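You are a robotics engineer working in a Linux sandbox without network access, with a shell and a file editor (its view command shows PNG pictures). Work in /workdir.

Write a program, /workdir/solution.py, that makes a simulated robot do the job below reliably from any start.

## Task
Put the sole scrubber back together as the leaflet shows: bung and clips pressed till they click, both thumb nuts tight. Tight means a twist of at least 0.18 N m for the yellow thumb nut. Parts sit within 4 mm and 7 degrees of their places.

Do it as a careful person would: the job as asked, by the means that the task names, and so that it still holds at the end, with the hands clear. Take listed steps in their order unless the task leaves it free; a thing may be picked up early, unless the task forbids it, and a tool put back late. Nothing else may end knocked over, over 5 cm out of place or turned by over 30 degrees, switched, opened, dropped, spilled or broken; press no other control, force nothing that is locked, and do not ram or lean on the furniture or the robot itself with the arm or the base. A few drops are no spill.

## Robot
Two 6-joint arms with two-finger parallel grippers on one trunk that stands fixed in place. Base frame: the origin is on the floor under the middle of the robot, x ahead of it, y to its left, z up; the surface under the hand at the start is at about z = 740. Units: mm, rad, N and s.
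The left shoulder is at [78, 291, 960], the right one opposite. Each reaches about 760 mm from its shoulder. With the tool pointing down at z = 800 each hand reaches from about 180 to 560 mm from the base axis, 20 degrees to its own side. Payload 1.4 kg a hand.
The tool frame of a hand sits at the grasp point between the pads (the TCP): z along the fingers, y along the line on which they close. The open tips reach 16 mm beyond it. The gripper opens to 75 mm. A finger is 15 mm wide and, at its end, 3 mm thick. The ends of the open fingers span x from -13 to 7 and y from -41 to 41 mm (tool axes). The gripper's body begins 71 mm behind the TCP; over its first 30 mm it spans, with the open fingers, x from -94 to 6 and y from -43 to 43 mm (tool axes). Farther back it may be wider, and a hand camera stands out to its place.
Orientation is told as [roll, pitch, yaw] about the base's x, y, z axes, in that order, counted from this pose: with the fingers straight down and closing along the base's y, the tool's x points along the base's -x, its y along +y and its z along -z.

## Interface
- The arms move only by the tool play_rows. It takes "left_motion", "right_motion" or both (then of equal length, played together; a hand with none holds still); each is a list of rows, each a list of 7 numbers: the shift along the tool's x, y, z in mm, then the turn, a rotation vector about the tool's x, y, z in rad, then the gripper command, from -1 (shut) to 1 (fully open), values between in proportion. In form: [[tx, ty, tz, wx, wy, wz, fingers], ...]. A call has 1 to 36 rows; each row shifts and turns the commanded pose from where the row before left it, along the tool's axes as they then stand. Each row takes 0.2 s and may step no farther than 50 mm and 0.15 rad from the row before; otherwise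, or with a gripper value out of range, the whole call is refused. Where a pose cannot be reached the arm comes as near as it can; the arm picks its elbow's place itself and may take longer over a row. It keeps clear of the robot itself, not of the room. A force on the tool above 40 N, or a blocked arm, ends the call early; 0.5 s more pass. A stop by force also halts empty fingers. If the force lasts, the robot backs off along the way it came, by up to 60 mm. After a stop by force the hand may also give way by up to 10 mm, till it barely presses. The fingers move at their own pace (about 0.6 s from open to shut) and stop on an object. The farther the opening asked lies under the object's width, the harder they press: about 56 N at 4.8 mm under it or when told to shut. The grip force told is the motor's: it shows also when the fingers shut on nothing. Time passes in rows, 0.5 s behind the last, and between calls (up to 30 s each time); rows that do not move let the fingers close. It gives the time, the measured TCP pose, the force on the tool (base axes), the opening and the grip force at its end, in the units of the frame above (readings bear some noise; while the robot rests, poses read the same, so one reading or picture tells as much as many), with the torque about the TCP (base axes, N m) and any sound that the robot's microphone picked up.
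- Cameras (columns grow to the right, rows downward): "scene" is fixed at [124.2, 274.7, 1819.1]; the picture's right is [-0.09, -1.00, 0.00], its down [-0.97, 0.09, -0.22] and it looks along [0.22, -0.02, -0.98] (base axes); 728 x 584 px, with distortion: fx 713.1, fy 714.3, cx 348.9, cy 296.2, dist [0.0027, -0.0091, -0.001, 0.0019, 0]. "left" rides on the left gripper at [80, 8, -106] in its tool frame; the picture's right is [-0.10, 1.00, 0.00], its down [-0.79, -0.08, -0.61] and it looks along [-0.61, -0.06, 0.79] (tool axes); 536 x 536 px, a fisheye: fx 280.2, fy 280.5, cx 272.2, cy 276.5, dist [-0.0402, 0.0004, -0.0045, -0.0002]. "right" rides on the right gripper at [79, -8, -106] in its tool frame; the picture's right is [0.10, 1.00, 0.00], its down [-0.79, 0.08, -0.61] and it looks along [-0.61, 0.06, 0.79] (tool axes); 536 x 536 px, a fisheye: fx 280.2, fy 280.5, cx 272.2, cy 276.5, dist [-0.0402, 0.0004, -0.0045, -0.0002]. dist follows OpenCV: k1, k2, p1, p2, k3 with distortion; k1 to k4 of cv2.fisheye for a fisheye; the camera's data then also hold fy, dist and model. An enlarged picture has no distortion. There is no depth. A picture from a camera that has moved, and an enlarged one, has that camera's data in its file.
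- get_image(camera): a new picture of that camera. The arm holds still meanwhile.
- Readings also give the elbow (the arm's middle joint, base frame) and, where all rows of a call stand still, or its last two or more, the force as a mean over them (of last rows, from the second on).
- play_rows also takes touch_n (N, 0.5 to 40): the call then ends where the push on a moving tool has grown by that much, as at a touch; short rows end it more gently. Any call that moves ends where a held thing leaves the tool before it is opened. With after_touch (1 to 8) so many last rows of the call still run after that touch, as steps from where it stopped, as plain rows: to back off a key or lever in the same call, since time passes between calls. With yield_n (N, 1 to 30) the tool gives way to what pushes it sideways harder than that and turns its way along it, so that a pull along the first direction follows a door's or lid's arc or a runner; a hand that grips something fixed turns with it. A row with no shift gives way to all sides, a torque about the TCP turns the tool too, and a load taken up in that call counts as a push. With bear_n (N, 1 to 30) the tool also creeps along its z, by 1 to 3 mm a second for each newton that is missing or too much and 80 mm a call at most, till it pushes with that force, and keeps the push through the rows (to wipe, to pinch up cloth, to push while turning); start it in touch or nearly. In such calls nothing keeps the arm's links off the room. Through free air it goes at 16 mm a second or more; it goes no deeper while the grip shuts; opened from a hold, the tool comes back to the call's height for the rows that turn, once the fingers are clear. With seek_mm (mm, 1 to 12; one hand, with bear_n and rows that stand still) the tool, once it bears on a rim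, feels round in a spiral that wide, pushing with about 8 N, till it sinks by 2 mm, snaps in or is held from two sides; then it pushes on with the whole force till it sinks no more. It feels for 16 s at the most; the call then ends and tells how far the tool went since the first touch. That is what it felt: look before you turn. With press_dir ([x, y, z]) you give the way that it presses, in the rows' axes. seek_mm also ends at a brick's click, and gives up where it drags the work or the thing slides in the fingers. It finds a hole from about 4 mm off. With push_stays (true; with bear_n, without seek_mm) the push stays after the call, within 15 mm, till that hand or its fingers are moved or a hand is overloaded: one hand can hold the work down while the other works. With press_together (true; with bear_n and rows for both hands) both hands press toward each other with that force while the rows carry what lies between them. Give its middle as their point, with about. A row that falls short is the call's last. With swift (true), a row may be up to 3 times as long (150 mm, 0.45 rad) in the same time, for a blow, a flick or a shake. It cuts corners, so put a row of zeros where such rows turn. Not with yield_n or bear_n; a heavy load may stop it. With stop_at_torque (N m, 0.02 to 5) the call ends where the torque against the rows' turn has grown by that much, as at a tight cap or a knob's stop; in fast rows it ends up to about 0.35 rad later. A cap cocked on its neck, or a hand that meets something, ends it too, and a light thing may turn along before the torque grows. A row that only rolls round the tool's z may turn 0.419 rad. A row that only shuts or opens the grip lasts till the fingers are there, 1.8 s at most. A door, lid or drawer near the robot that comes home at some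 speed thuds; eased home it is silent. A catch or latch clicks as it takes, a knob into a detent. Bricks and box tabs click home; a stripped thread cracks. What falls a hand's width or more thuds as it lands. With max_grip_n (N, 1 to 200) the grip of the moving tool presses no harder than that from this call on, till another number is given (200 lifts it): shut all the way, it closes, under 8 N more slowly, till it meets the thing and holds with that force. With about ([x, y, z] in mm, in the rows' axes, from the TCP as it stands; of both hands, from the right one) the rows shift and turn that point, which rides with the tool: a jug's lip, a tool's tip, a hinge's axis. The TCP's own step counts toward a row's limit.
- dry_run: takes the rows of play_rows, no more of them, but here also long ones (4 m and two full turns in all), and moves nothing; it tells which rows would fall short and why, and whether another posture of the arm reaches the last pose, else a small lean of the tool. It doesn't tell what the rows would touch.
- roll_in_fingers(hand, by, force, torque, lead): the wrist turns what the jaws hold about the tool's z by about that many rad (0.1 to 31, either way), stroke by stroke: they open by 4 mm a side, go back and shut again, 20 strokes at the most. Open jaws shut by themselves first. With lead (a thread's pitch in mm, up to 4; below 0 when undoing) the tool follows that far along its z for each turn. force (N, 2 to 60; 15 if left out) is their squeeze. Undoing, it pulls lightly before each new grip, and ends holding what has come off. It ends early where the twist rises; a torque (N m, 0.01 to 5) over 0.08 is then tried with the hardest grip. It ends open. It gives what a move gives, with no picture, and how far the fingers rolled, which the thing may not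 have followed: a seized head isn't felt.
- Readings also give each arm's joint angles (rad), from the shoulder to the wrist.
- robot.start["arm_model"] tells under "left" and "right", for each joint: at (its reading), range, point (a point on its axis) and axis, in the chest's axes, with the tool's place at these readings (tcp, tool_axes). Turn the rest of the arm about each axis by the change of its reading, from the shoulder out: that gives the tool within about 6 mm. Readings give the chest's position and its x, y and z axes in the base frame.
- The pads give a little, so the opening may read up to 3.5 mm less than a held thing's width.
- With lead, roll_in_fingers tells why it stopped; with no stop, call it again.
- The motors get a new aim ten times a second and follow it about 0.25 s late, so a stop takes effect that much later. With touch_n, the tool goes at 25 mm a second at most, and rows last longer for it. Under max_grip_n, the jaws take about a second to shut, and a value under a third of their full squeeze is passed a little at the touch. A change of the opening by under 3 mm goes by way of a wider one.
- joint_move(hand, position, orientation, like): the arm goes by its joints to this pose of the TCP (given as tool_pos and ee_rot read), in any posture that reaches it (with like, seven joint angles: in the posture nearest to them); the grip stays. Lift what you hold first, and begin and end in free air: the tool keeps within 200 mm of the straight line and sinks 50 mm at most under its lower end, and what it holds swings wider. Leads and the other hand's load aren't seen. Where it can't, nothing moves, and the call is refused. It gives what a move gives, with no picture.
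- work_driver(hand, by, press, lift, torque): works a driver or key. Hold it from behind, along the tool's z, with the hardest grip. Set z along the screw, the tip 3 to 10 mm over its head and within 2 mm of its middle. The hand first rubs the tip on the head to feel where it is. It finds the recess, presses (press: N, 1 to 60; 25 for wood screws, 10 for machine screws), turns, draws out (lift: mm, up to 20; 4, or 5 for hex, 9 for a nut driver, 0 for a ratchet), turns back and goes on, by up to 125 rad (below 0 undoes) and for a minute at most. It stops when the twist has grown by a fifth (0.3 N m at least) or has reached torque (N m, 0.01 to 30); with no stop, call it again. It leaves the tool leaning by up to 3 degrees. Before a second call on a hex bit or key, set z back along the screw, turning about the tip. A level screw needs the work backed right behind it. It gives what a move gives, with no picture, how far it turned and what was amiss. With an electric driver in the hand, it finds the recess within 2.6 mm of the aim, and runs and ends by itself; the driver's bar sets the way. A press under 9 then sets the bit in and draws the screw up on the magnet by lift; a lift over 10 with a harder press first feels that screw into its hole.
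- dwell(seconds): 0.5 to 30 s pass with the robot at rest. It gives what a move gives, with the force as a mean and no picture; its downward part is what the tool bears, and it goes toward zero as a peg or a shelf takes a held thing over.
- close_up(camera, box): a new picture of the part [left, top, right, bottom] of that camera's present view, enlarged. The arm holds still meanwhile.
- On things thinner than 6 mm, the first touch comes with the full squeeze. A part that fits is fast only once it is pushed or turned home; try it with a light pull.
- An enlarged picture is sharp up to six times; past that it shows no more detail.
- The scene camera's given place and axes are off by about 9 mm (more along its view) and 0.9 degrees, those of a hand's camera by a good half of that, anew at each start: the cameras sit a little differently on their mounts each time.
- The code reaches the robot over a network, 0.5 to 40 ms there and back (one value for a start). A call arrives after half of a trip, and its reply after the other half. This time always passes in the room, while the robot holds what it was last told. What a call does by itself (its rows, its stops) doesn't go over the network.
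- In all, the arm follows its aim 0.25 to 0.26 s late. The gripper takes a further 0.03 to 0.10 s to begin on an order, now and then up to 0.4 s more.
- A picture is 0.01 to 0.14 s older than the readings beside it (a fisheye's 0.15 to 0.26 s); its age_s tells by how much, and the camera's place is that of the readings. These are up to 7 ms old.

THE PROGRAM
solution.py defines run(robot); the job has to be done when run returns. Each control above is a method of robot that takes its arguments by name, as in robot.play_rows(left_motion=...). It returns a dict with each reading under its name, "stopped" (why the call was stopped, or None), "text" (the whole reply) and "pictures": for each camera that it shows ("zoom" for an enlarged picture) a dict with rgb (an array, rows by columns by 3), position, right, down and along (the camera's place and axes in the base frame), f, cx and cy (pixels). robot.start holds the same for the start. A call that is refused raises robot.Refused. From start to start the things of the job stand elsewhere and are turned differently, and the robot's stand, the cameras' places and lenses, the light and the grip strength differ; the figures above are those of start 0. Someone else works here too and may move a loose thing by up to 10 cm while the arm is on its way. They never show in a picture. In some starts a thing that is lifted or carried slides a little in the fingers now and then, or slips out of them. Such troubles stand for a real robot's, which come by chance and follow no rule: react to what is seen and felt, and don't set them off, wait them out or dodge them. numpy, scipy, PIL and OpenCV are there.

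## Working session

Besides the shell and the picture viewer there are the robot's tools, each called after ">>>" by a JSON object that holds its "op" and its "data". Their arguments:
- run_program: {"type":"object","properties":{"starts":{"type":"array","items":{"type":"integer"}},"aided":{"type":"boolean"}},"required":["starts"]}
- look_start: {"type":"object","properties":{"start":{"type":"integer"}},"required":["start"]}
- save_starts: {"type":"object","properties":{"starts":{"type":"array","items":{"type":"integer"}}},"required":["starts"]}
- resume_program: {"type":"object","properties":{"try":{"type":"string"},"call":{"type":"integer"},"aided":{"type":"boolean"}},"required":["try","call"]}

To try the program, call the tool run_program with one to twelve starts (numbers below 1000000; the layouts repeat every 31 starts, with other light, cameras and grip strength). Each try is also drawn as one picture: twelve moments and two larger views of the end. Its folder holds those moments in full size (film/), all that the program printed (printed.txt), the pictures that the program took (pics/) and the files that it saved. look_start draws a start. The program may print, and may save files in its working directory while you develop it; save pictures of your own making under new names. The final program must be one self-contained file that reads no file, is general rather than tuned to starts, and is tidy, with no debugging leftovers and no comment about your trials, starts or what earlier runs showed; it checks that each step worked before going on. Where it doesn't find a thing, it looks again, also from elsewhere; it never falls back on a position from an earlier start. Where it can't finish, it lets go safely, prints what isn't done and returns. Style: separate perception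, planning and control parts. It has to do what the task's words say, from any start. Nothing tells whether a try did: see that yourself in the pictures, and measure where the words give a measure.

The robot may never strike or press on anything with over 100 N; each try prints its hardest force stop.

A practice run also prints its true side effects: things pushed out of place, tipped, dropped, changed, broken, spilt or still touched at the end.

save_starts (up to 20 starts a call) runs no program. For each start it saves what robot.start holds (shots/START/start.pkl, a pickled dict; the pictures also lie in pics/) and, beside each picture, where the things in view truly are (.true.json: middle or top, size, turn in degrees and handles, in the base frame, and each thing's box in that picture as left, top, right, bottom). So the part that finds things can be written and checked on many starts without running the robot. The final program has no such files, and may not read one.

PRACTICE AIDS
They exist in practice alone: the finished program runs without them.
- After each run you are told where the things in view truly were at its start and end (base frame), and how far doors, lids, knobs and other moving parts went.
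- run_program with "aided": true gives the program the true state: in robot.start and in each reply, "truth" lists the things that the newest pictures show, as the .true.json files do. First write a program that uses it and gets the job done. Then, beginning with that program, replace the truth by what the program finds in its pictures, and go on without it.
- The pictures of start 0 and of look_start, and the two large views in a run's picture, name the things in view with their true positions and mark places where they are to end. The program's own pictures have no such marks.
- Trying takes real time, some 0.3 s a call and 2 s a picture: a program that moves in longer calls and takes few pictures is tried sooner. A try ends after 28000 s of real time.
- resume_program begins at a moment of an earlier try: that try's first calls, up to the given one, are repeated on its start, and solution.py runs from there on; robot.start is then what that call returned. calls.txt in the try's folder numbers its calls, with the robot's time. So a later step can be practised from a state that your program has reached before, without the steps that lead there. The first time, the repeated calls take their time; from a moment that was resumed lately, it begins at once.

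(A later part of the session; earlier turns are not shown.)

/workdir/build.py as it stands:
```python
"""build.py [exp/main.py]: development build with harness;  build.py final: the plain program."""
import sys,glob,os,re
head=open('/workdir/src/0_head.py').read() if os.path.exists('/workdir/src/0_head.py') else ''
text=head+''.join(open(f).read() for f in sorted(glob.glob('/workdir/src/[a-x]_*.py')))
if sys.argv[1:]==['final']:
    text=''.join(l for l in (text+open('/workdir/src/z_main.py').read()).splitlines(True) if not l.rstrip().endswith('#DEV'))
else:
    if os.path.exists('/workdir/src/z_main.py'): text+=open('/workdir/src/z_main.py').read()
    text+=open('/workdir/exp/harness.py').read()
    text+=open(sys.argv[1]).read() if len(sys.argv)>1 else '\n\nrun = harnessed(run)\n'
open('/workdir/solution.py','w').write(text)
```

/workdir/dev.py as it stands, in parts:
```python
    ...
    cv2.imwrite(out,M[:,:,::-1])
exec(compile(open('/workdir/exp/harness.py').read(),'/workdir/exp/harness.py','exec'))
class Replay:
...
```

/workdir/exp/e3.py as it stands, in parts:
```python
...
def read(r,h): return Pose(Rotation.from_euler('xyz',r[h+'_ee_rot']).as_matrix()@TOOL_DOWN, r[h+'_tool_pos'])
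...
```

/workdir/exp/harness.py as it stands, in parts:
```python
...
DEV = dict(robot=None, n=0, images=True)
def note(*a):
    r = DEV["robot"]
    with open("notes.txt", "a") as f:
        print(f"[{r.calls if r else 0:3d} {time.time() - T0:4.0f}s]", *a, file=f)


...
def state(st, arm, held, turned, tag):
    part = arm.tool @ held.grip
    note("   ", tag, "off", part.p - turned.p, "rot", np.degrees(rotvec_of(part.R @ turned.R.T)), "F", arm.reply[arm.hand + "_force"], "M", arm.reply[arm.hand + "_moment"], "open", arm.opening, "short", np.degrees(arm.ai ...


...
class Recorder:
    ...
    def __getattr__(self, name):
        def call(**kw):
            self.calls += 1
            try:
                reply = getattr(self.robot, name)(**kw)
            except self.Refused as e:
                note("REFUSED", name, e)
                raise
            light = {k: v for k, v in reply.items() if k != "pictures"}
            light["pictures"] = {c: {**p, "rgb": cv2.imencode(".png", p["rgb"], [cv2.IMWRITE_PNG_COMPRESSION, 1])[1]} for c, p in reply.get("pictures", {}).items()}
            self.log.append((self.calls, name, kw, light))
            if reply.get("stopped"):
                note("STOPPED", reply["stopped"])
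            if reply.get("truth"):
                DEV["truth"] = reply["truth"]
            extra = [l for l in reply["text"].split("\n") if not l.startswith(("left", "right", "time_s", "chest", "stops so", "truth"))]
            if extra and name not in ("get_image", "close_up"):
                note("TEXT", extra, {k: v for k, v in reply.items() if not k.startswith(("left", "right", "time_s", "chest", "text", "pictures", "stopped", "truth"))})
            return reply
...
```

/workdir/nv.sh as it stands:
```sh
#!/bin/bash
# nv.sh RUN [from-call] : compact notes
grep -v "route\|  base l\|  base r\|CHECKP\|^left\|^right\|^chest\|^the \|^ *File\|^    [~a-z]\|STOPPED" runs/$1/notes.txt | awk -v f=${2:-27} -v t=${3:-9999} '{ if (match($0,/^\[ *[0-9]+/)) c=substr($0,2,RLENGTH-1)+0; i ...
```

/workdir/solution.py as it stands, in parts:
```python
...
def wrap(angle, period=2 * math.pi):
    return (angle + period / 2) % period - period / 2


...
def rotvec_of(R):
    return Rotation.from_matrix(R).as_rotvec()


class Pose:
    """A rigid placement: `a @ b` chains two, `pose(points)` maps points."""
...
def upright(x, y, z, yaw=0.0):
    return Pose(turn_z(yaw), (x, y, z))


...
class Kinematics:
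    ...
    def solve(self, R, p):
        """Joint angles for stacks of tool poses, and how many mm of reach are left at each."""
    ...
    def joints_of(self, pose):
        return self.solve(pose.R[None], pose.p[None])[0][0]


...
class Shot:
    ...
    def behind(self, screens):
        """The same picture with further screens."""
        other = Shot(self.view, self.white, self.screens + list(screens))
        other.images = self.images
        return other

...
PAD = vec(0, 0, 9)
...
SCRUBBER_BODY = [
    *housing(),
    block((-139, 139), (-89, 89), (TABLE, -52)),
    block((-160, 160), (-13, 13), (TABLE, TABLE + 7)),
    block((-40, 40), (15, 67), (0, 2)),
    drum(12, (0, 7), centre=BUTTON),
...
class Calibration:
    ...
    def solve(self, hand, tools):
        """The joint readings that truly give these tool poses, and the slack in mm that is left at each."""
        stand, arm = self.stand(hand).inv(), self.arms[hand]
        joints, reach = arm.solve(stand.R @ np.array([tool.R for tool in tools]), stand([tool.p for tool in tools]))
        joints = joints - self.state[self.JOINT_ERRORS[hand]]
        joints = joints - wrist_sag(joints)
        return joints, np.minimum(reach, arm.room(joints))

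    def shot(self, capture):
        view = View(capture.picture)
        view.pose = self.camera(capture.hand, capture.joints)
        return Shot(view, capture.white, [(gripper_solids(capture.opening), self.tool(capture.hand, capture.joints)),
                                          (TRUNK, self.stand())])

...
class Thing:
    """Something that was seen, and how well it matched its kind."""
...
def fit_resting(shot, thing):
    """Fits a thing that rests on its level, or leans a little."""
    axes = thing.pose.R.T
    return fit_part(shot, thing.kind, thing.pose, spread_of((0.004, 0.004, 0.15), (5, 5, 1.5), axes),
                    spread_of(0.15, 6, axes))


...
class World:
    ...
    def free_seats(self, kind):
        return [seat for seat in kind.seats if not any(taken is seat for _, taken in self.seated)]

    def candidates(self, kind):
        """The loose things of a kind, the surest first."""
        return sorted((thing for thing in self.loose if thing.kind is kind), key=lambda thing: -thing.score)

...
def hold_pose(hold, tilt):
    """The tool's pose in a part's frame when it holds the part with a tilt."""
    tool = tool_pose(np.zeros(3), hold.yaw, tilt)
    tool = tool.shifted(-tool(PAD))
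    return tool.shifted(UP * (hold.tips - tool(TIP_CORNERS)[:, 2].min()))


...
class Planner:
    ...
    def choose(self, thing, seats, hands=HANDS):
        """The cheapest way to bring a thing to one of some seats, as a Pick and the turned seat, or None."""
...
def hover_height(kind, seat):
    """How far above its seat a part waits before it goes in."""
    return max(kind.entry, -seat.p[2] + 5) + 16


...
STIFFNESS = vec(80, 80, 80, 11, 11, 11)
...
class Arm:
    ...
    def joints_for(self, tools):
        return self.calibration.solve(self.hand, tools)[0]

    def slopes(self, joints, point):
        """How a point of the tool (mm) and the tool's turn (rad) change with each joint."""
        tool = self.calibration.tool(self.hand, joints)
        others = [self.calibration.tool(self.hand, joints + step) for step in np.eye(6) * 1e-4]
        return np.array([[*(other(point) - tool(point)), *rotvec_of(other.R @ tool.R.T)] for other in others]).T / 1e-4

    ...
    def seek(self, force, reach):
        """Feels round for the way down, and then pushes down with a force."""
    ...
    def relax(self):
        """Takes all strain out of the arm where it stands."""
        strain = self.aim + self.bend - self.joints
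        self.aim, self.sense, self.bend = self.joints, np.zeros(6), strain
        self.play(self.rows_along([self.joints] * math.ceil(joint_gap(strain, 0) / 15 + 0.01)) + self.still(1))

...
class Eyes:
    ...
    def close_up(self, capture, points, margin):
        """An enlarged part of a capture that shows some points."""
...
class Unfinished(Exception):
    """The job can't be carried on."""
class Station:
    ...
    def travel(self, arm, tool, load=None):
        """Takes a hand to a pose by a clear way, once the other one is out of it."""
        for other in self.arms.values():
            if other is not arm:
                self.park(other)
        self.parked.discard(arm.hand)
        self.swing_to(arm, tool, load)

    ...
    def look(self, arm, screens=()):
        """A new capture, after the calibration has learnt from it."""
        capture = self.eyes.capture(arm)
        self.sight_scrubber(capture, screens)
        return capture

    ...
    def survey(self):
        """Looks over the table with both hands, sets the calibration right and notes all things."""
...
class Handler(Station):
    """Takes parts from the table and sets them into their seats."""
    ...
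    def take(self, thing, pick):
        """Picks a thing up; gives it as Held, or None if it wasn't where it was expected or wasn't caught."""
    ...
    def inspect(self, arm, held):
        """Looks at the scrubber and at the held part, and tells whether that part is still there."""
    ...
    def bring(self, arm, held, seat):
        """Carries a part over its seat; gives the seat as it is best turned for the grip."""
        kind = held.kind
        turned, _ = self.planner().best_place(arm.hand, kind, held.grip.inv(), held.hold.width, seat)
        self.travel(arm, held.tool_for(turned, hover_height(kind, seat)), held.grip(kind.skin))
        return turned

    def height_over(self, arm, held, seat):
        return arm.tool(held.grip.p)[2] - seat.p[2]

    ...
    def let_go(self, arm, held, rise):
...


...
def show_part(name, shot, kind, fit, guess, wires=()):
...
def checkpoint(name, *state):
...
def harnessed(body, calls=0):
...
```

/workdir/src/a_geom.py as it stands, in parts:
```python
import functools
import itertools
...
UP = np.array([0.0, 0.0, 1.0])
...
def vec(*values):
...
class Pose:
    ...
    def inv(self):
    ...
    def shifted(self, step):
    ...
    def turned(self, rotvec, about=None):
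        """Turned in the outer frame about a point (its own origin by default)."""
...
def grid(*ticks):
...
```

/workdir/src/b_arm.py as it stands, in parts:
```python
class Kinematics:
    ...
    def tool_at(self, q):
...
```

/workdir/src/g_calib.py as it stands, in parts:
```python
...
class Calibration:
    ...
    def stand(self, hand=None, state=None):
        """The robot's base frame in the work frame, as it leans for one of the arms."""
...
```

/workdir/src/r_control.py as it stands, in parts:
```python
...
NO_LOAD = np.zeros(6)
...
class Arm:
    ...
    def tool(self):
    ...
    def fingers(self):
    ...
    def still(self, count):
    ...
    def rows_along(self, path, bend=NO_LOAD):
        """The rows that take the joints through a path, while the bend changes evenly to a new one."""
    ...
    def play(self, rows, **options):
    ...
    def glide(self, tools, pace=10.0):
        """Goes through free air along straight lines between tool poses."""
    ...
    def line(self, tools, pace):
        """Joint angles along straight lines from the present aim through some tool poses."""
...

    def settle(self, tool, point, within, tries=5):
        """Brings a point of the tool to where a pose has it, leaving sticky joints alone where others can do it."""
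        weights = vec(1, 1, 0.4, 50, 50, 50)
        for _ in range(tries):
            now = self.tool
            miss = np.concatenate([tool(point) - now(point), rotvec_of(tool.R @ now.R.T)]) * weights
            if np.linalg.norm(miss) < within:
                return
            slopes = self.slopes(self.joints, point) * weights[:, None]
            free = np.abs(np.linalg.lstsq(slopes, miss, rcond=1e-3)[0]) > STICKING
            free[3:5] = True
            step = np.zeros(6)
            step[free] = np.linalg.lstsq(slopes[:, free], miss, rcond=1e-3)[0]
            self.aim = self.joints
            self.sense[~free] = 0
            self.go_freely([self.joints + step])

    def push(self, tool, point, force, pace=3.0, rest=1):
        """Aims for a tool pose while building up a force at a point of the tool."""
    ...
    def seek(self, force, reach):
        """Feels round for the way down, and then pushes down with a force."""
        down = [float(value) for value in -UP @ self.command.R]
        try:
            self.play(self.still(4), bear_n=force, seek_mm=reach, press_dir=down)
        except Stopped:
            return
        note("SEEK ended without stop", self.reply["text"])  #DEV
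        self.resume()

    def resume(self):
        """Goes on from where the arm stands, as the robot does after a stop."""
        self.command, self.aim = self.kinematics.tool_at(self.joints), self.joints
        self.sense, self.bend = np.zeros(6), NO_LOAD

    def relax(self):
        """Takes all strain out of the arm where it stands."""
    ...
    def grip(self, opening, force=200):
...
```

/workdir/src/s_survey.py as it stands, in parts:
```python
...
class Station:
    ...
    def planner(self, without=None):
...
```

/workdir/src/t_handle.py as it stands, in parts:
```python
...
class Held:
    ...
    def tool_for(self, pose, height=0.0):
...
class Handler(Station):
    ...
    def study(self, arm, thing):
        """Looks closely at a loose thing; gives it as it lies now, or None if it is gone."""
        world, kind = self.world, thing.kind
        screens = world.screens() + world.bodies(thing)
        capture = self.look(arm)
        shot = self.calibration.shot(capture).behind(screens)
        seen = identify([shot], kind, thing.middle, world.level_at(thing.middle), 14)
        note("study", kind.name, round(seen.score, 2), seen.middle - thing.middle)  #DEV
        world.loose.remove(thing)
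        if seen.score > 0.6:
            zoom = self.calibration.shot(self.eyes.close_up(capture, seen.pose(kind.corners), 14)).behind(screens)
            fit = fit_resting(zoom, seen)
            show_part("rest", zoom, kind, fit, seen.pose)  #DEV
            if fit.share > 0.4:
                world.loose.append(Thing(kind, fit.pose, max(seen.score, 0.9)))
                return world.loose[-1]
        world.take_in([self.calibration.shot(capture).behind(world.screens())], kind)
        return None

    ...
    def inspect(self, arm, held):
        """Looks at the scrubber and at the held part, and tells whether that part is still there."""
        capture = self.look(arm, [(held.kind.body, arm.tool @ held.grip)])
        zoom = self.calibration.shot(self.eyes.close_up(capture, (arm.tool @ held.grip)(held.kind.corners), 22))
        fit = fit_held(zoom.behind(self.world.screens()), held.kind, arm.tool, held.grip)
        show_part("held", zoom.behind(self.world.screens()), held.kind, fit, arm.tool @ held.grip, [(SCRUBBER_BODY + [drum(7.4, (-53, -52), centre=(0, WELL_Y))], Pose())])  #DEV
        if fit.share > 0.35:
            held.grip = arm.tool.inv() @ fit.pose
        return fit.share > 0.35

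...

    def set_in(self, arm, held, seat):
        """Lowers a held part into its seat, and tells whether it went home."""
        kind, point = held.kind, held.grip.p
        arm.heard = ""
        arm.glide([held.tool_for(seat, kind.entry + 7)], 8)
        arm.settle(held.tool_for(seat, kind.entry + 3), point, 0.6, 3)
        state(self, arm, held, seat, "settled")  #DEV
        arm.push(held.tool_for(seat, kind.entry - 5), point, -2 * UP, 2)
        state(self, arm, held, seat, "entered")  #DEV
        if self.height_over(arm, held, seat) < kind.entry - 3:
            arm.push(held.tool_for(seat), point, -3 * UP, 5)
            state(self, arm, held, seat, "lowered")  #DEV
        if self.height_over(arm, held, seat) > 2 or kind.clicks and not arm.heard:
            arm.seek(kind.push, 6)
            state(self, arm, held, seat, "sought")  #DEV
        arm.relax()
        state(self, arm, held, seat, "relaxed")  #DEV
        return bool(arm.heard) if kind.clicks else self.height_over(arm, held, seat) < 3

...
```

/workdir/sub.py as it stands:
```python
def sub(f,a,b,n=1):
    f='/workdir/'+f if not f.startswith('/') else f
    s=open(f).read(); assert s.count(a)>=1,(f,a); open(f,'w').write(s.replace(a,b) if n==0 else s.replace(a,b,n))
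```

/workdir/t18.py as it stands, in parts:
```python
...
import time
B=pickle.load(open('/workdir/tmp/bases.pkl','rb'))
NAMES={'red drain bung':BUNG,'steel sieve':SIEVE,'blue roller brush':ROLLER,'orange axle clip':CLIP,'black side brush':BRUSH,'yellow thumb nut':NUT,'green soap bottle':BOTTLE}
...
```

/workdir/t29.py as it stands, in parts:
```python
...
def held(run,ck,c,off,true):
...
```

```bash
cd /workdir && python3 - <<'E'
from sub import sub
sub('src/r_control.py','''        try:
            self.play(self.still(4), bear_n=force, seek_mm=reach, press_dir=down)
        except Stopped:
            return
        note("SEEK ended without stop", self.reply["text"])  #DEV
        self.resume()

    def resume(self):
        """Goes on from where the arm stands, as the robot does after a stop."""
        self.command, self.aim = self.kinematics.tool_at(self.joints), self.joints
        self.sense, self.bend = np.zeros(6), NO_LOAD
''','''        with contextlib.suppress(Stopped):
            self.play(self.still(4), bear_n=force, seek_mm=reach, press_dir=down)
            note("SEEK ended without stop")  #DEV
            for way in (-1.5, 3.0):
                self.play([[way * value for value in down] + [0.0] * 3 + [self.fingers()]] * 8, touch_n=0.5)
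''')
sub('src/r_control.py','''"""Feels round for the way down, and then pushes down with a force."""''','''"""Feels round for the way down and pushes down with a force; ends on a stop, so that the command is known."""''')
sub('src/r_control.py','''    def settle(self, tool, point, within, tries=5):
        """Brings a point of the tool to where a pose has it, leaving sticky joints alone where others can do it."""
        weights = vec(1, 1, 0.4, 50, 50, 50)''','''    def settle(self, tool, point, within, tries=5, radius=50):
        """Brings a point of the tool, with all in a radius, to a pose; leaves sticky joints alone where it can."""
        weights = vec(1, 1, 0.4, 50, 50, radius)''')
sub('src/a_geom.py','import functools','import contextlib\nimport functools')
sub('src/t_handle.py','if fit.share > 0.4:','if fit.share > 0.27:')
sub('src/t_handle.py','''        if fit.share > 0.35:
            held.grip = arm.tool.inv() @ fit.pose
        return fit.share > 0.35''','''        if fit.share > 0.25:
            held.grip = arm.tool.inv() @ fit.pose
        return fit.share > 0.25''')
sub('src/t_handle.py','''        arm.glide([held.tool_for(seat, kind.entry + 7)], 8)
        arm.settle(held.tool_for(seat, kind.entry + 3), point, 0.6, 3)
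        state(self, arm, held, seat, "settled")  #DEV
        arm.push(held.tool_for(seat, kind.entry - 5), point, -2 * UP, 2)
        state(self, arm, held, seat, "entered")  #DEV
''','''        (self.enter_by_corner if kind is SIEVE else self.enter_upright)(arm, held, seat)
        state(self, arm, held, seat, "entered")  #DEV
''')
sub('src/t_handle.py','''    def set_in(self, arm, held, seat):''','''    def enter_upright(self, arm, held, seat):
        """Lines a held part up just over its opening and lets it a little way in."""
        entry, point = held.kind.entry, held.grip.p
        arm.glide([held.tool_for(seat, entry + 7)], 8)
        arm.settle(held.tool_for(seat, entry + 3), point, 0.6, 3, max(held.kind.shape.size / 2, 50))
        state(self, arm, held, seat, "settled")  #DEV
        arm.push(held.tool_for(seat, entry - 5), point, -2 * UP, 2)

    def enter_by_corner(self, arm, held, seat):
        """Dips a corner of a close-fitting plate into its opening, slides it against both walls and levels it there."""
        mouth, half = seat.shifted(UP * held.kind.entry), held.kind.corners.max(axis=0) * (1, 1, 0)
        ways = []
        for side in grid((-1, 1), (-1, 1), [0]):
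            leaning = mouth.turned(np.cross(UP, side * 4 / (half + UP)), mouth.p + side * half)
            poses = [leaning.shifted(side * along + UP * z) for along, z in ((-2.5, 9), (-2.5, 4), (-2.5, -4), (6, -4))]
            ways.append([held.tool_for(pose) for pose in (*poses, mouth.shifted(side * 6 - UP * 12))])
        costs = self.planner().costs(arm.hand, ways, held.hold.width)
        over, near, *inward = ways[costs.argmin()]
        arm.glide([over], 8)
        arm.settle(near, held.grip.p, 0.7, 3, 100)
        state(self, arm, held, seat, "settled")  #DEV
        arm.play(arm.rows_along(arm.line(inward, 3)) + arm.still(1))

    def set_in(self, arm, held, seat):''')
sub('exp/harness.py','''                reply = getattr(self.robot, name)(**kw)''','''                began = time.time()
                reply = getattr(self.robot, name)(**kw)
                reply["real_s"] = time.time() - began''')
sub('exp/harness.py','''"text", "pictures", "stopped", "truth"))})''','''"text", "pictures", "stopped", "truth", "real_s"))})''')
E
python3 - <<'E'
import pickle
B=pickle.load(open('/workdir/tmp/bases.pkl','rb'))
open('/workdir/exp/harness.py','a').write('''

BASES = '''+repr([(round(B[s][0]),round(B[s][1])) for s in range(31)])+'''


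def layout_of(st):
    return int(np.argmin(np.linalg.norm(np.array(BASES) - st.calibration.state[:2], axis=1)))


def tell_truth(st, kind):
    S = st.calibration.stand()
    for t in DEV.get("truth", []):
        if t["name"].split()[-2:] == kind.name.split()[-2:] or kind is SIEVE and "sieve" in t["name"]:
            note("    TRUE", S(vec(*t["centre"])), "yaw %.0f" % (t["yaw"] + math.degrees(S.yaw)), "tilt", t["tilt"], t["foot_top_z"], {k: v for k, v in t.items() if k not in ("name", "centre", "yaw", "tilt", "foot_top_z", "size", "box", "boxes")})
''')
print([(s,round(B[s][0]),round(B[s][1])) for s in range(31)])
E
python3 - <<'E'
import pickle
D=pickle.load(open('/workdir/runs/012_start29/log.pkl','rb'))
for c,n,kw,r in D['log'][30:40]:
    print(c,n,list(r['pictures']),'truth' in r, len(r.get('truth',[])))
print([t for t in D['log'][27][3]['truth']][:3] if 'truth' in D['log'][27][3] else None)
E
```

```text
[(0, 452, 192), (1, 376, 47), (2, 358, 447), (3, 484, 36), (4, 396, 56), (5, 472, 200), (6, 480, 316), (7, 505, 177), (8, 468, -20), (9, 412, 64), (10, 524, 84), (11, 476, 4), (12, 404, 192), (13, 456, 312), (14, 520, 44), (15, 448, -308), (16, 400, 324), (17, 532, -92), (18, 532, 28), (19, 472, -112), (20, 376, 156), (21, 408, 140), (22, 468, -108), (23, 477, -36), (24, 460, 96), (25, 504, 60), (26, 464, -336), (27, 444, 216), (28, 524, 152), (29, 432, 108), (30, 416, -48)]
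31 play_rows [] True 14
32 play_rows [] True 14
33 play_rows [] True 14
34 play_rows [] True 14
35 play_rows [] True 14
36 play_rows [] True 11
37 get_image ['left'] True 12
38 close_up ['zoom'] True 12
39 play_rows [] True 12
40 play_rows [] True 12
[{'name': 'steel sieve', 'centre': [257.0, 320.0, 748.0], 'size': [110.0, 76.0, 16.0], 'yaw': -162.0, 'tilt': 0, 'foot_top_z': [740.0, 756.0]}, {'name': 'blue roller brush', 'centre': [450.0, 426.0, 771.0], 'size': [149.0, 47.0, 47.0], 'yaw': 97.0, 'tilt': 36, 'foot_top_z': [739.0, 804.0]}, {'name': 'green soap bottle', 'centre': [386.0, -205.0, 782.0], 'size': [34.0, 34.0, 85.0], 'yaw': 16.0, 'tilt': 0, 'foot_top_z': [740.0, 825.0]}]
```

```bash
cd /workdir && cat > exp/m5.py <<'E'


def fetch(st, kind):
    for attempt in range(3):
        thing = st.world.candidates(kind)[0]
        pick, seat, turned = st.planner(thing).choose(thing, st.world.free_seats(kind))
        note("PLAN", kind.name, pick.hand, round(math.degrees(pick.tilt)), pick.opening, round(pick.cost, 2), pick.hold)
        held = st.take(thing, pick)
        if held:
            break
    arm = st.arms[pick.hand]
    st.tilt = pick.tilt
    turned = st.bring(arm, held, seat)
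    st.inspect(arm, held)
    tell_truth(st, kind)
    note("    believed", (arm.tool @ held.grip)(kind.middle))
    checkpoint("hover", st, held, seat, turned, arm.hand)
    return arm, held, seat, turned


def finish(st, arm, held, seat, turned):
    kind = held.kind
    st.let_go(arm, held, hover_height(kind, seat))
    st.world.seated.append((kind, seat))
    capture = st.look(arm)
    zoom = st.calibration.shot(st.eyes.close_up(capture, seat(kind.corners), 22)).behind([(SCRUBBER_BODY, Pose())])
    show_part("done", zoom, kind, fit_resting(zoom, Thing(kind, turned, 1)), turned)
    tell_truth(st, kind)
    checkpoint("done", st)


def one(st, kind):
    arm, held, seat, turned = fetch(st, kind)
    for again in range(3):
        if st.set_in(arm, held, turned):
            break
        tell_truth(st, kind)
        if again == 2:
            raise Unfinished("no luck")
        arm.glide([held.tool_for(turned, hover_height(kind, seat))])
        st.inspect(arm, held)
    finish(st, arm, held, seat, turned)


def nut_truth(st):
    near = [t for t in DEV.get("truth", []) if "nut" in t["name"] and t["centre"][2] > 800]
    return [(t["centre"], t["yaw"], t["tilt"], t["foot_top_z"]) for t in near]


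def log_stroke(st, arm, tool, tag):
    K = arm.slopes(arm.joints, PAD)
    tau = STIFFNESS * (arm.kinematics.joints_of(arm.command) - arm.joints)
    along = np.linalg.solve(K, vec(0, 0, 0, 0, 0, -1))
    F, M = vec(*arm.reply[arm.hand + "_force"]), vec(*arm.reply[arm.hand + "_moment"])
    note("  ", tag, nut_truth(st), "lag %.1f" % np.degrees(rotvec_of(arm.tool.R @ tool.R.T))[2], "off", arm.tool(PAD) - tool(PAD), "work %.2f" % (tau @ along), "tau", tau, "F", F, "M", M,
         "open", arm.opening, "grip", arm.reply[arm.hand + "_grasp_force"], arm.heard, "%.1fs" % arm.reply["real_s"])
    arm.heard = ""


def nut_test(st, press):
    global TILTS
    one(st, BRUSH)
    stud = st.world.seated[0][1]
    NUT.seats = tuple(s for s in NUT.seats if abs(s.p[0] - stud.p[0]) < 1)
    TILTS = np.radians([22.5, 30])
    arm, held, seat, turned = fetch(st, NUT)
    hold = NUT.holds[0]
    yaws = np.arange(96) * math.pi / 24
    tools = [seat @ upright(0, 0, 0, y) @ held.grip.inv() for y in yaws]
    ok = st.planner().costs(arm.hand, [[t, t.shifted(UP * 20)] for t in tools], 41) < 1.6
    first = max(range(48), key=lambda i: (ok[i:i + 17].all(), ok[max(i - 2, 0):i + 19].sum()))
    yaws = yaws[first:first + 17][::-1]
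    note("stroke", np.degrees(yaws[[0, -1]]), ok[first:first + 17].all())
    turned = seat @ upright(0, 0, 0, yaws[0])
    st.travel(arm, held.tool_for(turned, 29), held.grip(NUT.skin))
    st.inspect(arm, held)
    st.enter_upright(arm, held, turned)
    state(st, arm, held, turned, "entered")
    note(nut_truth(st))
    if press > 5:
        arm.seek(6, 4)
        state(st, arm, held, turned, "sought")
        note(nut_truth(st))
    checkpoint("nut", st, held, seat, turned, arm.hand)
    height = st.height_over(arm, held, turned)
    arm.push(held.tool_for(turned, height), held.grip.p, -3 * UP)
    for part in (yaws[:9], yaws[8:]):
        tools = [held.tool_for(seat @ upright(0, 0, 0, y), height) for y in part]
        rows = []
        for q in arm.joints_for(tools):
            rows += arm.rows_along([q], arm.slopes(q, held.grip.p).T @ vec(0, 0, -0.003, 0, 0, 0) / STIFFNESS)
        arm.play(rows + arm.still(1))
        log_stroke(st, arm, tools[-1], "first")
    arm.relax()
    st.look(arm)
    grip, still, last = 10, 0, None
    for n in range(48):
        height = max(height - 0.4, 2)
        tools = [seat @ upright(0, 0, height, y) @ hold_pose(hold, st.tilt) for y in yaws]
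        path = arm.joints_for(tools)
        arm.asked = 41
        rows = arm.still(1) + arm.rows_along(path[::-1][1:])
        arm.asked = 0
        rows += arm.still(1) + arm.rows_along(path[1:]) + arm.still(1)
        if len(rows) > 36:
            note("rows", len(rows))
        arm.play(rows, max_grip_n=grip)
        log_stroke(st, arm, tools[-1], f"stroke {n} g{grip}")
        now = nut_truth(st)
        if now and last and abs(wrap(now[0][1] - last[0][1] + 120, 360)) > 60 or still:
            still += 1
            checkpoint("tight", st, held, seat, turned, arm.hand)
            if still > (5 if press > 5 else 2):
                break
            grip = (10, 14, 20, 30, 56)[still - 1]
        if now:
            height = now[0][3][0] - 871
        last = now
    arm.relax()
    arm.grip(45)
    arm.glide([arm.tool.shifted(UP * 40)])
    st.look(arm)


def body(robot):
    st = Handler(robot)
    st.survey()
    checkpoint("survey", st)
    jobs = {29: (BUNG, SIEVE, ROLLER, CLIP, CLIP), 21: (SIEVE, ROLLER, CLIP, CLIP, BOTTLE), 18: (ROLLER, CLIP, BRUSH, BRUSH, BOTTLE),
            8: (SIEVE, BOTTLE, BRUSH, BRUSH), 2: 6, 16: 3}
    job = jobs[min(jobs, key=lambda s: np.linalg.norm(st.calibration.state[:2] - BASES[s]))]
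    if isinstance(job, int):
        return nut_test(st, job)
    for kind in job:
        one(st, kind)


run = harnessed(body)
E
python3 build.py exp/m5.py && python3 -c "import ast;ast.parse(open('solution.py').read())" && python3 -m pyflakes solution.py 2>/dev/null | head
```

```text
(no output)
```

>>> {"op": "run_program", "data": {"starts": [60,52,49,39,2,16], "aided": true}}

```text
start 60: the program ran to its end; ended at 334 s after 188 calls; force stops 0; side effects: scrub clip0 is still touched; picture: runs/013_start60/film.png
truly, at the start (base frame, mm): steel sieve middle [257.0, 320.0, 748.0], turned -162.0 degrees; blue roller brush middle [450.0, 426.0, 771.0], turned 97.0 degrees; green soap bottle middle [386.0, -205.0, 782.0], turned 16.0 degrees; black side brush middle [422.0, -116.0, 767.0], turned -153.0 degrees; black side brush middle [610.0, -147.0, 767.0], turned -41.0 degrees; red drain bung middle [372.0, 398.0, 760.0], turned -83.0 degrees; orange axle clip middle [246.0, -193.0, 753.0], turned 67.0 degrees; yellow thumb nut middle [294.0, 187.0, 748.0], turned -57.0 degrees; orange axle clip middle [259.0, -39.0, 753.0], turned 98.0 degrees; yellow thumb nut middle [390.0, -288.0, 748.0], turned -130.0 degrees; wooden draining board middle [420.0, 404.0, 748.0], turned -83.0 degrees
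truly, at the end (base frame, mm): steel sieve middle [380.0, 91.0, 786.0], turned -90.0 degrees; blue roller brush middle [381.0, 91.0, 820.0], turned -90.0 degrees; green soap bottle middle [386.0, -205.0, 782.0], turned 16.0 degrees; black side brush middle [422.0, -116.0, 767.0], turned -153.0 degrees; black side brush middle [610.0, -147.0, 767.0], turned -41.0 degrees; orange axle clip middle [382.0, 161.0, 840.0], turned 88.0 degrees; yellow thumb nut middle [294.0, 187.0, 748.0], turned -57.0 degrees; orange axle clip middle [381.0, 24.0, 825.0], turned 89.0 degrees; yellow thumb nut middle [390.0, -288.0, 748.0], turned -130.0 degrees; wooden draining board middle [418.0, 404.0, 748.0], turned -83.0 degrees; leaflet middle [619.0, 360.0, 883.0], turned -90.0 degrees
Traceback (most recent call last):
  File "solution.py", line 2016, in run
    body(robot)
    ~~~~^^^^^^^
  File "solution.py", line 2179, in body
    one(st, kind)
    ~~~^^^^^^^^^^
  File "solution.py", line 2083, in one
    raise Unfinished("no luck")
<run_path>.Unfinished: no luck

start 52: the program ran to its end; ended at 252 s after 148 calls; force stops 0; side effects: none; picture: runs/013_start52/film.png
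truly, at the start (base frame, mm): steel sieve middle [252.0, 345.0, 748.0], turned 170.0 degrees; blue roller brush middle [466.0, 418.0, 771.0], turned -99.0 degrees; green soap bottle middle [294.0, -105.0, 782.0], turned 62.0 degrees; black side brush middle [577.0, -28.0, 767.0], turned 35.0 degrees; black side brush middle [422.0, -216.0, 767.0], turned 46.0 degrees; red drain bung middle [386.0, 430.0, 760.0], turned -99.0 degrees; orange axle clip middle [288.0, 132.0, 753.0], turned -11.0 degrees; yellow thumb nut middle [276.0, 28.0, 748.0], turned -115.0 degrees; orange axle clip middle [245.0, 114.0, 753.0], turned 119.0 degrees; yellow thumb nut middle [228.0, -46.0, 748.0], turned -72.0 degrees; leaflet middle [613.0, 307.0, 883.0], turned -92.0 degrees; wooden draining board middle [433.0, 423.0, 748.0], turned -99.0 degrees
truly, at the end (base frame, mm): steel sieve middle [380.0, 141.0, 786.0], turned 90.0 degrees; blue roller brush middle [381.0, 139.0, 820.0], turned 90.0 degrees; green soap bottle middle [367.0, 26.0, 854.0], turned 64.0 degrees; black side brush middle [577.0, -28.0, 767.0], turned 35.0 degrees; black side brush middle [422.0, -216.0, 767.0], turned 46.0 degrees; red drain bung middle [386.0, 430.0, 760.0], turned -99.0 degrees; orange axle clip middle [381.0, 74.0, 826.0], turned -89.0 degrees; yellow thumb nut middle [276.0, 28.0, 748.0], turned -115.0 degrees; orange axle clip middle [381.0, 206.0, 826.0], turned 90.0 degrees; yellow thumb nut middle [228.0, -46.0, 748.0], turned -72.0 degrees; leaflet middle [613.0, 307.0, 883.0], turned -92.0 degrees; left cork footbed middle [335.0, 712.0, 747.0], turned 0.0 degrees; wooden draining board middle [433.0, 423.0, 748.0], turned -99.0 degrees; red instep strap middle [475.0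, 705.0, 772.0], turned 0.0 degrees

start 49: the program ran to its end; ended at 207 s after 95 calls; force stops 0; side effects: scrub clip0 is still touched; picture: runs/013_start49/film.png
truly, at the start (base frame, mm): steel sieve middle [394.0, 431.0, 748.0], turned -73.0 degrees; blue roller brush middle [573.0, 315.0, 771.0], turned -90.0 degrees; green soap bottle middle [533.0, -261.0, 782.0], turned -50.0 degrees; black side brush middle [608.0, -177.0, 767.0], turned -118.0 degrees; black side brush middle [420.0, -385.0, 767.0], turned 88.0 degrees; red drain bung middle [492.0, 315.0, 760.0], turned -90.0 degrees; orange axle clip middle [402.0, 43.0, 753.0], turned -20.0 degrees; yellow thumb nut middle [393.0, -103.0, 748.0], turned -125.0 degrees; orange axle clip middle [320.0, 138.0, 753.0], turned -130.0 degrees; yellow thumb nut middle [665.0, -267.0, 748.0], turned 113.0 degrees; wooden draining board middle [540.0, 315.0, 748.0], turned -90.0 degrees
truly, at the end (base frame, mm): steel sieve middle [394.0, 431.0, 748.0], turned -73.0 degrees; blue roller brush middle [481.0, 39.0, 820.0], turned -90.0 degrees; green soap bottle middle [533.0, -261.0, 782.0], turned -50.0 degrees; black side brush middle [608.0, -177.0, 767.0], turned -118.0 degrees; black side brush middle [420.0, -385.0, 767.0], turned 88.0 degrees; red drain bung middle [492.0, 315.0, 760.0], turned -90.0 degrees; orange axle clip middle [481.0, 107.0, 830.0], turned -95.0 degrees; yellow thumb nut middle [393.0, -103.0, 748.0], turned -125.0 degrees; orange axle clip middle [402.0, 144.0, 753.0], turned -129.0 degrees; yellow thumb nut middle [665.0, -267.0, 748.0], turned 113.0 degrees; wooden draining board middle [540.0, 315.0, 748.0], turned -90.0 degrees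; leaflet middle [703.0, 359.0, 883.0], turned -90.0 degrees
Traceback (most recent call last):
  File "solution.py", line 2016, in run
    body(robot)
    ~~~~^^^^^^^
  File "solution.py", line 2179, in body
    one(st, kind)
    ~~~^^^^^^^^^^
  File "solution.py", line 2083, in one
    raise Unfinished("no luck")
<run_path>.Unfinished: no luck

start 39: the program ran to its end; ended at 235 s after 107 calls; force stops 0; side effects: scrub soap is still touched; picture: runs/013_start39/film.png
truly, at the start (base frame, mm): steel sieve middle [332.0, 300.0, 748.0], turned -52.0 degrees; blue roller brush middle [476.0, 267.0, 771.0], turned 93.0 degrees; green soap bottle middle [596.0, -107.0, 782.0], turned -82.0 degrees; black side brush middle [555.0, -236.0, 767.0], turned 61.0 degrees; black side brush middle [370.0, -233.0, 767.0], turned -131.0 degrees; red drain bung middle [441.0, 265.0, 760.0], turned -90.0 degrees; orange axle clip middle [304.0, -142.0, 753.0], turned 75.0 degrees; yellow thumb nut middle [333.0, 10.0, 748.0], turned 175.0 degrees; orange axle clip middle [350.0, 65.0, 753.0], turned -141.0 degrees; yellow thumb nut middle [427.0, -385.0, 748.0], turned -37.0 degrees; wooden draining board middle [490.0, 265.0, 748.0], turned -90.0 degrees
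truly, at the end (base frame, mm): steel sieve middle [430.0, -9.0, 786.0], turned -90.0 degrees; blue roller brush middle [476.0, 267.0, 771.0], turned 93.0 degrees; green soap bottle middle [420.0, -123.0, 855.0], turned -66.0 degrees; black side brush middle [555.0, -236.0, 767.0], turned 61.0 degrees; black side brush middle [370.0, -233.0, 767.0], turned -131.0 degrees; red drain bung middle [441.0, 265.0, 760.0], turned -90.0 degrees; orange axle clip middle [304.0, -142.0, 753.0], turned 75.0 degrees; yellow thumb nut middle [333.0, 10.0, 748.0], turned 175.0 degrees; orange axle clip middle [350.0, 65.0, 753.0], turned -141.0 degrees; yellow thumb nut middle [427.0, -385.0, 748.0], turned -37.0 degrees; left cork footbed middle [385.0, 562.0, 747.0], turned 0.0 degrees; right sandal sole middle [430.0, 675.0, 748.0], turned 0.0 degrees; yellow toe strap middle [296.0, 830.0, 764.0], turned 0.0 degrees; wooden draining board middle [490.0, 265.0, 748.0], turned -90.0 degrees; red instep strap middle [525.0, 555.0, 772.0], turned 0.0 degrees
Traceback (most recent call last):
  File "solution.py", line 2016, in run
    body(robot)
    ~~~~^^^^^^^
  File "solution.py", line 2179, in body
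    one(st, kind)
    ~~~^^^^^^^^^^
  File "solution.py", line 2083, in one
    raise Unfinished("no luck")
<run_path>.Unfinished: no luck

start 2: the program ran to its end; ended at 278 s after 95 calls; force stops 0; side effects: none; picture: runs/013_start2/film.png
truly, at the start (base frame, mm): steel sieve middle [51.0, 537.0, 748.0], turned 114.0 degrees; blue roller brush middle [213.0, 648.0, 771.0], turned -34.0 degrees; green soap bottle middle [510.0, 141.0, 782.0], turned 170.0 degrees; black side brush middle [337.0, 299.0, 767.0], turned 0.0 degrees; black side brush middle [571.0, 353.0, 767.0], turned -115.0 degrees; red drain bung middle [168.0, 580.0, 760.0], turned -34.0 degrees; orange axle clip middle [364.0, 190.0, 753.0], turned 86.0 degrees; yellow thumb nut middle [650.0, 202.0, 748.0], turned 133.0 degrees; orange axle clip middle [476.0, 184.0, 753.0], turned -3.0 degrees; yellow thumb nut middle [479.0, 271.0, 748.0], turned -116.0 degrees; wooden draining board middle [195.0, 620.0, 748.0], turned -34.0 degrees; leaflet middle [315.0, 757.0, 883.0], turned -45.0 degrees
truly, at the end (base frame, mm): steel sieve middle [51.0, 537.0, 748.0], turned 114.0 degrees; blue roller brush middle [213.0, 648.0, 771.0], turned -34.0 degrees; green soap bottle middle [510.0, 141.0, 782.0], turned 170.0 degrees; black side brush middle [337.0, 299.0, 767.0], turned 0.0 degrees; black side brush middle [350.0, 527.0, 843.0], turned -104.0 degrees; red drain bung middle [168.0, 580.0, 760.0], turned -34.0 degrees; orange axle clip middle [364.0, 190.0, 753.0], turned 86.0 degrees; yellow thumb nut middle [650.0, 202.0, 748.0], turned 133.0 degrees; orange axle clip middle [476.0, 184.0, 753.0], turned -3.0 degrees; yellow thumb nut middle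 [350.0, 527.0, 886.0], turned 138.0 degrees; leaflet middle [315.0, 757.0, 883.0], turned -45.0 degrees; wooden draining board middle [195.0, 620.0, 748.0], turned -34.0 degrees

start 16: the program ran to its end; ended at 198 s after 88 calls; force stops 0; side effects: none; picture: runs/013_start16/film.png
truly, at the start (base frame, mm): steel sieve middle [288.0, 533.0, 748.0], turned -179.0 degrees; blue roller brush middle [473.0, 645.0, 771.0], turned -84.0 degrees; green soap bottle middle [502.0, 175.0, 782.0], turned 114.0 degrees; black side brush middle [267.0, 229.0, 767.0], turned 89.0 degrees; black side brush middle [525.0, 79.0, 767.0], turned 104.0 degrees; red drain bung middle [393.0, 637.0, 760.0], turned -84.0 degrees; orange axle clip middle [416.0, 511.0, 756.0], turned 154.0 degrees; yellow thumb nut middle [265.0, 320.0, 748.0], turned -2.0 degrees; orange axle clip middle [430.0, 136.0, 753.0], turned 69.0 degrees; yellow thumb nut middle [369.0, 152.0, 748.0], turned 160.0 degrees
truly, at the end (base frame, mm): steel sieve middle [288.0, 533.0, 748.0], turned -179.0 degrees; blue roller brush middle [473.0, 645.0, 771.0], turned -84.0 degrees; green soap bottle middle [502.0, 175.0, 782.0], turned 114.0 degrees; black side brush middle [267.0, 229.0, 767.0], turned 89.0 degrees; black side brush middle [470.0, 255.0, 843.0], turned 18.0 degrees; red drain bung middle [393.0, 637.0, 760.0], turned -84.0 degrees; orange axle clip middle [416.0, 511.0, 756.0], turned 154.0 degrees; yellow thumb nut middle [265.0, 320.0, 748.0], turned -2.0 degrees; orange axle clip middle [430.0, 136.0, 753.0], turned 69.0 degrees; yellow thumb nut middle [421.0, 397.0, 820.0], turned -38.0 degrees; leaflet middle [613.0, 593.0, 883.0], turned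 -89.0 degrees
```

```bash
cd /workdir; W=260 ./nv.sh 013_start2 40 | grep -v "believed\|TEXT \['\]" | head -60
```

```text
[ 40 156s] entered off [-0.75 -1.35 58.39] rot [-0.61 -0.1 0.2 ] F [-0.7, -1.1, 1.1] M [-0.03, 0.01, 0.01] open 55.8 short [ 0.2 -0.51 -0.34 0.26 0.17 -0.05] 
[ 41 162s] lowered off [ 0.06 0.08 -0.15] rot [ 0.19 -0.19 0.21] F [0.1, 1.2, 5.1] M [-0.1, 0.1, -0.02] open 55.8 short [ 0.08 0.17 -0.3 0.35 0.12 -0.16] 
[ 42 165s] relaxed off [0.11 0.54 0.36] rot [ 0.24 -0.19 0.21] F [1.2, 0.8, 2.0] M [-0.05, 0.01, 0.02] open 55.8 short [ 0. -0. 0.12 -0.07 0. 0. ] 
[ 47 176s] done side brush share 0.51 amount 87 [-0.01 -0.01 0.07] [-0.37 0.09 0.62]
[ 47 176s] TRUE [ 64.25 -112.95 -46.52] yaw 46 tilt 0 [740.0, 795.0]
[ 47 176s] TRUE [-91.46 54.11 29.48] yaw -38 tilt 0 [816.0, 871.0]
[ 47 176s] PLAN thumb nut left 30 41.0 1.56 Hold(yaw=0, tips=4.5, width=29, cost=0.0)
[ 49 184s] study thumb nut 0.92 [-1.87 0. 0. ]
[ 50 185s] rest thumb nut share 0.51 amount 83 [-1.75 -0.71 3.76] [ 1.62 -3.46 3.83]
[ 52 190s] at part [ 0.51 -0.62 -0.82] 0.2
[ 53 192s] gripped 27.8 of 29 [ 0.66 -1.14 -0.51] 57.3
[ 58 212s] held thumb nut share 0.55 amount 62 [-0. 0.04 0. ] [-0.33 0.31 -1.08]
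[ 58 212s] TRUE [350.79 45.82 -64.63] yaw 179 tilt 0 [740.0, 756.0]
[ 58 212s] TRUE [-89.35 56.14 94.37] yaw -119 tilt 2 [899.0, 916.0]
[ 58 212s] stroke [352.5 232.5] True
[ 61 223s] held thumb nut share 0.56 amount 62 [-0.01 0.01 -0. ] [-0.07 0.3 -0.2 ]
[ 65 232s] settled off [ 0.5 1.52 17.05] rot [ 0.34 -0.17 0.11] F [-1.0, -0.4, -0.8] M [-0.05, 0.0, 0.0] open 27.6 short [ 0. 0. 0.16 0.14 0.03 -0.15] 
[ 66 236s] entered off [ 0.38 0.99 14.1 ] rot [ 0.28 -0.13 0.06] F [-0.9, -1.2, 8.9] M [-0.09, 0.03, 0.03] open 27.6 short [-0.01 0.46 0.87 -1.05 0.03 -0.09] 
[ 66 236s] [([352.0, 528.0, 892.0], -128.0, 2, [883.0, 901.0])]
[ 67 271s] TEXT ['the left tool went since the first touch: [0.0, 0.6, -0.2]']
[ 67 271s] SEEK ended without stop
[ 68 275s] TEXT ["stopped in row 6 (left hand): the force on the tool changed by as much as was asked; the commanded pose now lies on the row's line, as far along as the tool got"]
[ 68 275s] sought off [-0.14 4.2 14.88] rot [ 4.07 -0.05 0.19] F [-0.5, -0.6, -0.3] M [0.04, -0.05, -0.01] open 27.4 short [0. 0. 0. 0. 0. 0.] 
[ 68 275s] [([353.0, 530.0, 893.0], -128.0, 4, [884.0, 902.0])]
[ 70 284s] first [([350.0, 527.0, 886.0], 172.0, 0, [878.0, 894.0])] lag 0.8 off [-1.04 -0.71 -5.23] work 0.64 tau [-0.37 0.9 -0.46 0.42 -0.06 -0.17] F [-0.2 -1. 0.2] M [-0.29 0.09 0.04] open 27.4 grip 57.0 5.1s
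[ 71 288s] first [([350.0, 527.0, 886.0], 110.0, 0, [878.0, 894.0])] lag -0.5 off [ 0.14 0.11 -5.02] work 0.87 tau [ 0.11 1.1 -0.75 0.19 0.11 -0.01] F [-1.3 -2.1 0.6] M [ 0.06 -0.15 0.02] open 27.4 grip 56.9 4.7s
[ 73 293s] rows 82
[ 76 310s] stroke 0 g10 [([350.0, 527.0, 886.0], 107.0, 0, [878.0, 894.0])] lag 100.3 off [ 13.57 -11.8 -4.68] work -26.57 tau [ 13.43 11.82 -21.34 1.16 8.14 44.98] F [ 0.8 -0.5 3.6] M [-0.02 0.02 0.01] open 0.0 grip 3.1 2.2s
[ 76 310s] rows 64
[ 78 336s] stroke 1 g10 [([350.0, 527.0, 886.0], -42.0, 0, [878.0, 894.0])] lag 99.7 off [ 1.56 -21.47 -8.56] work -26.46 tau [ 13.23 13.21 -24.07 1.54 7.35 44.82] F [-7.2 -4.5 -1.5] M [0.04 0.02 0.06] open 0.0 grip 3.8 10.3s
[ 78 336s] rows 64
[ 80 360s] stroke 2 g10 [([350.0, 527.0, 886.0], -51.0, 0, [878.0, 894.0])] lag 100.1 off [ 3.57 -22.14 -8.87] work -25.89 tau [ 13.08 13.71 -24.96 1.65 7.44 44.75] F [-7.3 -3.4 -0.2] M [ 0.03 -0.05 0.05] open 0.0 grip 23.0 10.1s
[ 80 360s] rows 64
[ 82 386s] stroke 3 g10 [([350.0, 527.0, 886.0], -51.0, 0, [878.0, 894.0])] lag 100.0 off [ 4.58 -22.56 -8.73] work -25.75 tau [ 12.96 13.74 -25.02 1.64 7.47 44.76] F [-6.8 -4.7 -0.9] M [ 0.04 -0.05 0.05] open 0.0 grip 27.0 11.2s
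[ 82 386s] rows 64
[ 84 414s] stroke 4 g14 [([350.0, 527.0, 886.0], -50.0, 0, [878.0, 894.0])] lag 100.0 off [ 2.93 -21.62 -8.9 ] work -25.90 tau [ 13.15 14.31 -25.71 1.77 7.42 44.77] F [-6.4 -2.9 -1.6] M [ 0.03 -0.04 0.07] open 0.0 grip 3.1 11.2s
[ 84 414s] rows 64
[ 86 439s] stroke 5 g20 [([350.0, 527.0, 886.0], -50.0, 0, [878.0, 894.0])] lag 99.8 off [ 3.98 -22.28 -8.7 ] work -25.82 tau [ 12.85 14.68 -26.15 1.81 7.41 44.76] F [-6.8 -4.4 -1.3] M [ 0.02 -0.03 0.06] open 0.0 grip 0.5 10.8s
[ 86 439s] rows 64
[ 88 462s] stroke 6 g30 [([350.0, 527.0, 886.0], -50.0, 0, [878.0, 894.0])] lag 99.8 off [ 4.43 -22.72 -8.65] work -25.83 tau [ 12.92 13.76 -25. 1.63 7.45 44.79] F [-6.9 -4.1 -2.1] M [ 0.04 -0.02 0.06] open 0.0 grip 1.9 9.9s
[ 88 462s] rows 64
[ 90 486s] stroke 7 g56 [([350.0, 527.0, 886.0], -50.0, 0, [878.0, 894.0])] lag 99.9 off [ 4.36 -22.35 -8.64] work -25.84 tau [ 12.97 13.75 -24.98 1.64 7.46 44.77] F [-6.5 -3.9 -2.2] M [ 0.06 -0.02 0.06] open 0.0 grip 33.2 10.6s
[ 95 501s] end
```

```bash
cd /workdir && W=230 ./nv.sh 013_start16 52 | head -40
```

```text
[ 56 194s] at part [ 0.37 0.83 -0.1 ] 0.09
[ 57 196s] gripped 28.5 of 29 [-0.6 0.66 0.11] 51.0
[ 62 214s] held thumb nut share 0.53 amount 61 [-0.07 -0.03 -0.01] [-0.6 -0.88 -1.86]
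[ 62 215s] TRUE [ 24.05 -161.22 -63.24] yaw 88 tilt 0 [740.0, 756.0]
[ 62 215s] TRUE [88.24 45.42 94.76] yaw 175 tilt 1 [897.0, 914.0]
[ 62 215s] believed [82.4 49.79 95.95]
[ 62 215s] stroke [315. 195.] True
[ 65 224s] held thumb nut share 0.52 amount 60 [-0.04 -0.02 -0. ] [ 0.04 -0.1 -0.01]
[ 68 230s] settled off [ 0.22 -0.09 15.52] rot [ 0.15 -0. 0.05] F [-1.4, -0.4, -2.3] M [-0.07, -0.05, -0.03] open 28.5 short [ 0. -0.01 -0.11 0.13 0.06 0. ] 
[ 69 235s] entered off [-0.19 -0.1 13.84] rot [ 0.3 0. -0.04] F [-0.6, -1.2, 7.1] M [0.01, 0.04, 0.01] open 28.5 short [ 0. 0.65 0.41 -0.73 -0.04 0.06] 
[ 69 235s] [([473.0, 256.0, 892.0], 115.0, 1, [884.0, 900.0])]
[ 71 243s] first [([473.0, 253.0, 892.0], 55.0, 1, [884.0, 900.0])] lag 0.1 off [-0.28 0.32 0.19] work 0.33 tau [-0.27 1.95 0.23 0.31 0.06 -0.02] F [-2.8 -0.9 2.1] M [ 0.03 -0.08 0.08] open 28.5 grip 51.0 5.2s
[ 72 248s] first [([470.0, 251.0, 892.0], -5.0, 1, [883.0, 900.0])] lag 0.0 off [0.36 1.22 1.68] work 1.23 tau [-0.49 2.4 -0.19 0.15 0.12 -0.05] F [-3.5 -1.2 2.1] M [-0.01 -0.04 -0.01] open 28.5 grip 51.1 5.0s
[ 74 253s] rows 82
[ 77 270s] stroke 0 g10 [([474.0, 242.0, 885.0], 2.0, 63, [864.0, 906.0])] lag 140.2 off [ 0.35 -4.38 -4.44] work -41.15 tau [16.56 -0.01 -2.22 -0.41 10.19 45. ] F [1.4 2.5 1.1] M [-0.01 0.05 0.04] open 0.0 grip 15.8 2.6s
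[ 77 270s] rows 63
[ 79 293s] stroke 1 g10 [([478.0, 242.0, 883.0], 12.0, 45, [863.0, 903.0])] lag 140.0 off [ 4.45 -7.1 -1.58] work -39.89 tau [15.8 1.24 -3.46 0.12 10.21 44.93] F [-6.4 3.3 -0.5] M [-0.06 0.01 0.04] open 0.0 grip 25.6 8.5s
[ 79 293s] rows 63
[ 81 317s] stroke 2 g10 [([484.0, 259.0, 882.0], 85.0, 25, [866.0, 897.0])] lag 140.0 off [ 15.51 -25.27 -7.24] work -36.80 tau [14.72 -0.23 -4.55 -0.44 10.6 44.82] F [-5.2 -0.3 0.6] M [0.01 0.1 0. ] open 0.0 grip 25.5 9.8s
[ 81 317s] rows 63
[ 83 340s] stroke 3 g14 [([421.0, 397.0, 820.0], -38.0, 0, [812.0, 828.0])] lag 140.1 off [ -1.75 -27.32 -9.68] work -35.15 tau [15.92 0.33 -5.57 -0.4 9.89 44.76] F [-10.7 3.6 -2.4] M [ 0.07 0.05 -0.04] open 0.0 grip 4.8 9.1s
[ 88 352s] end
```

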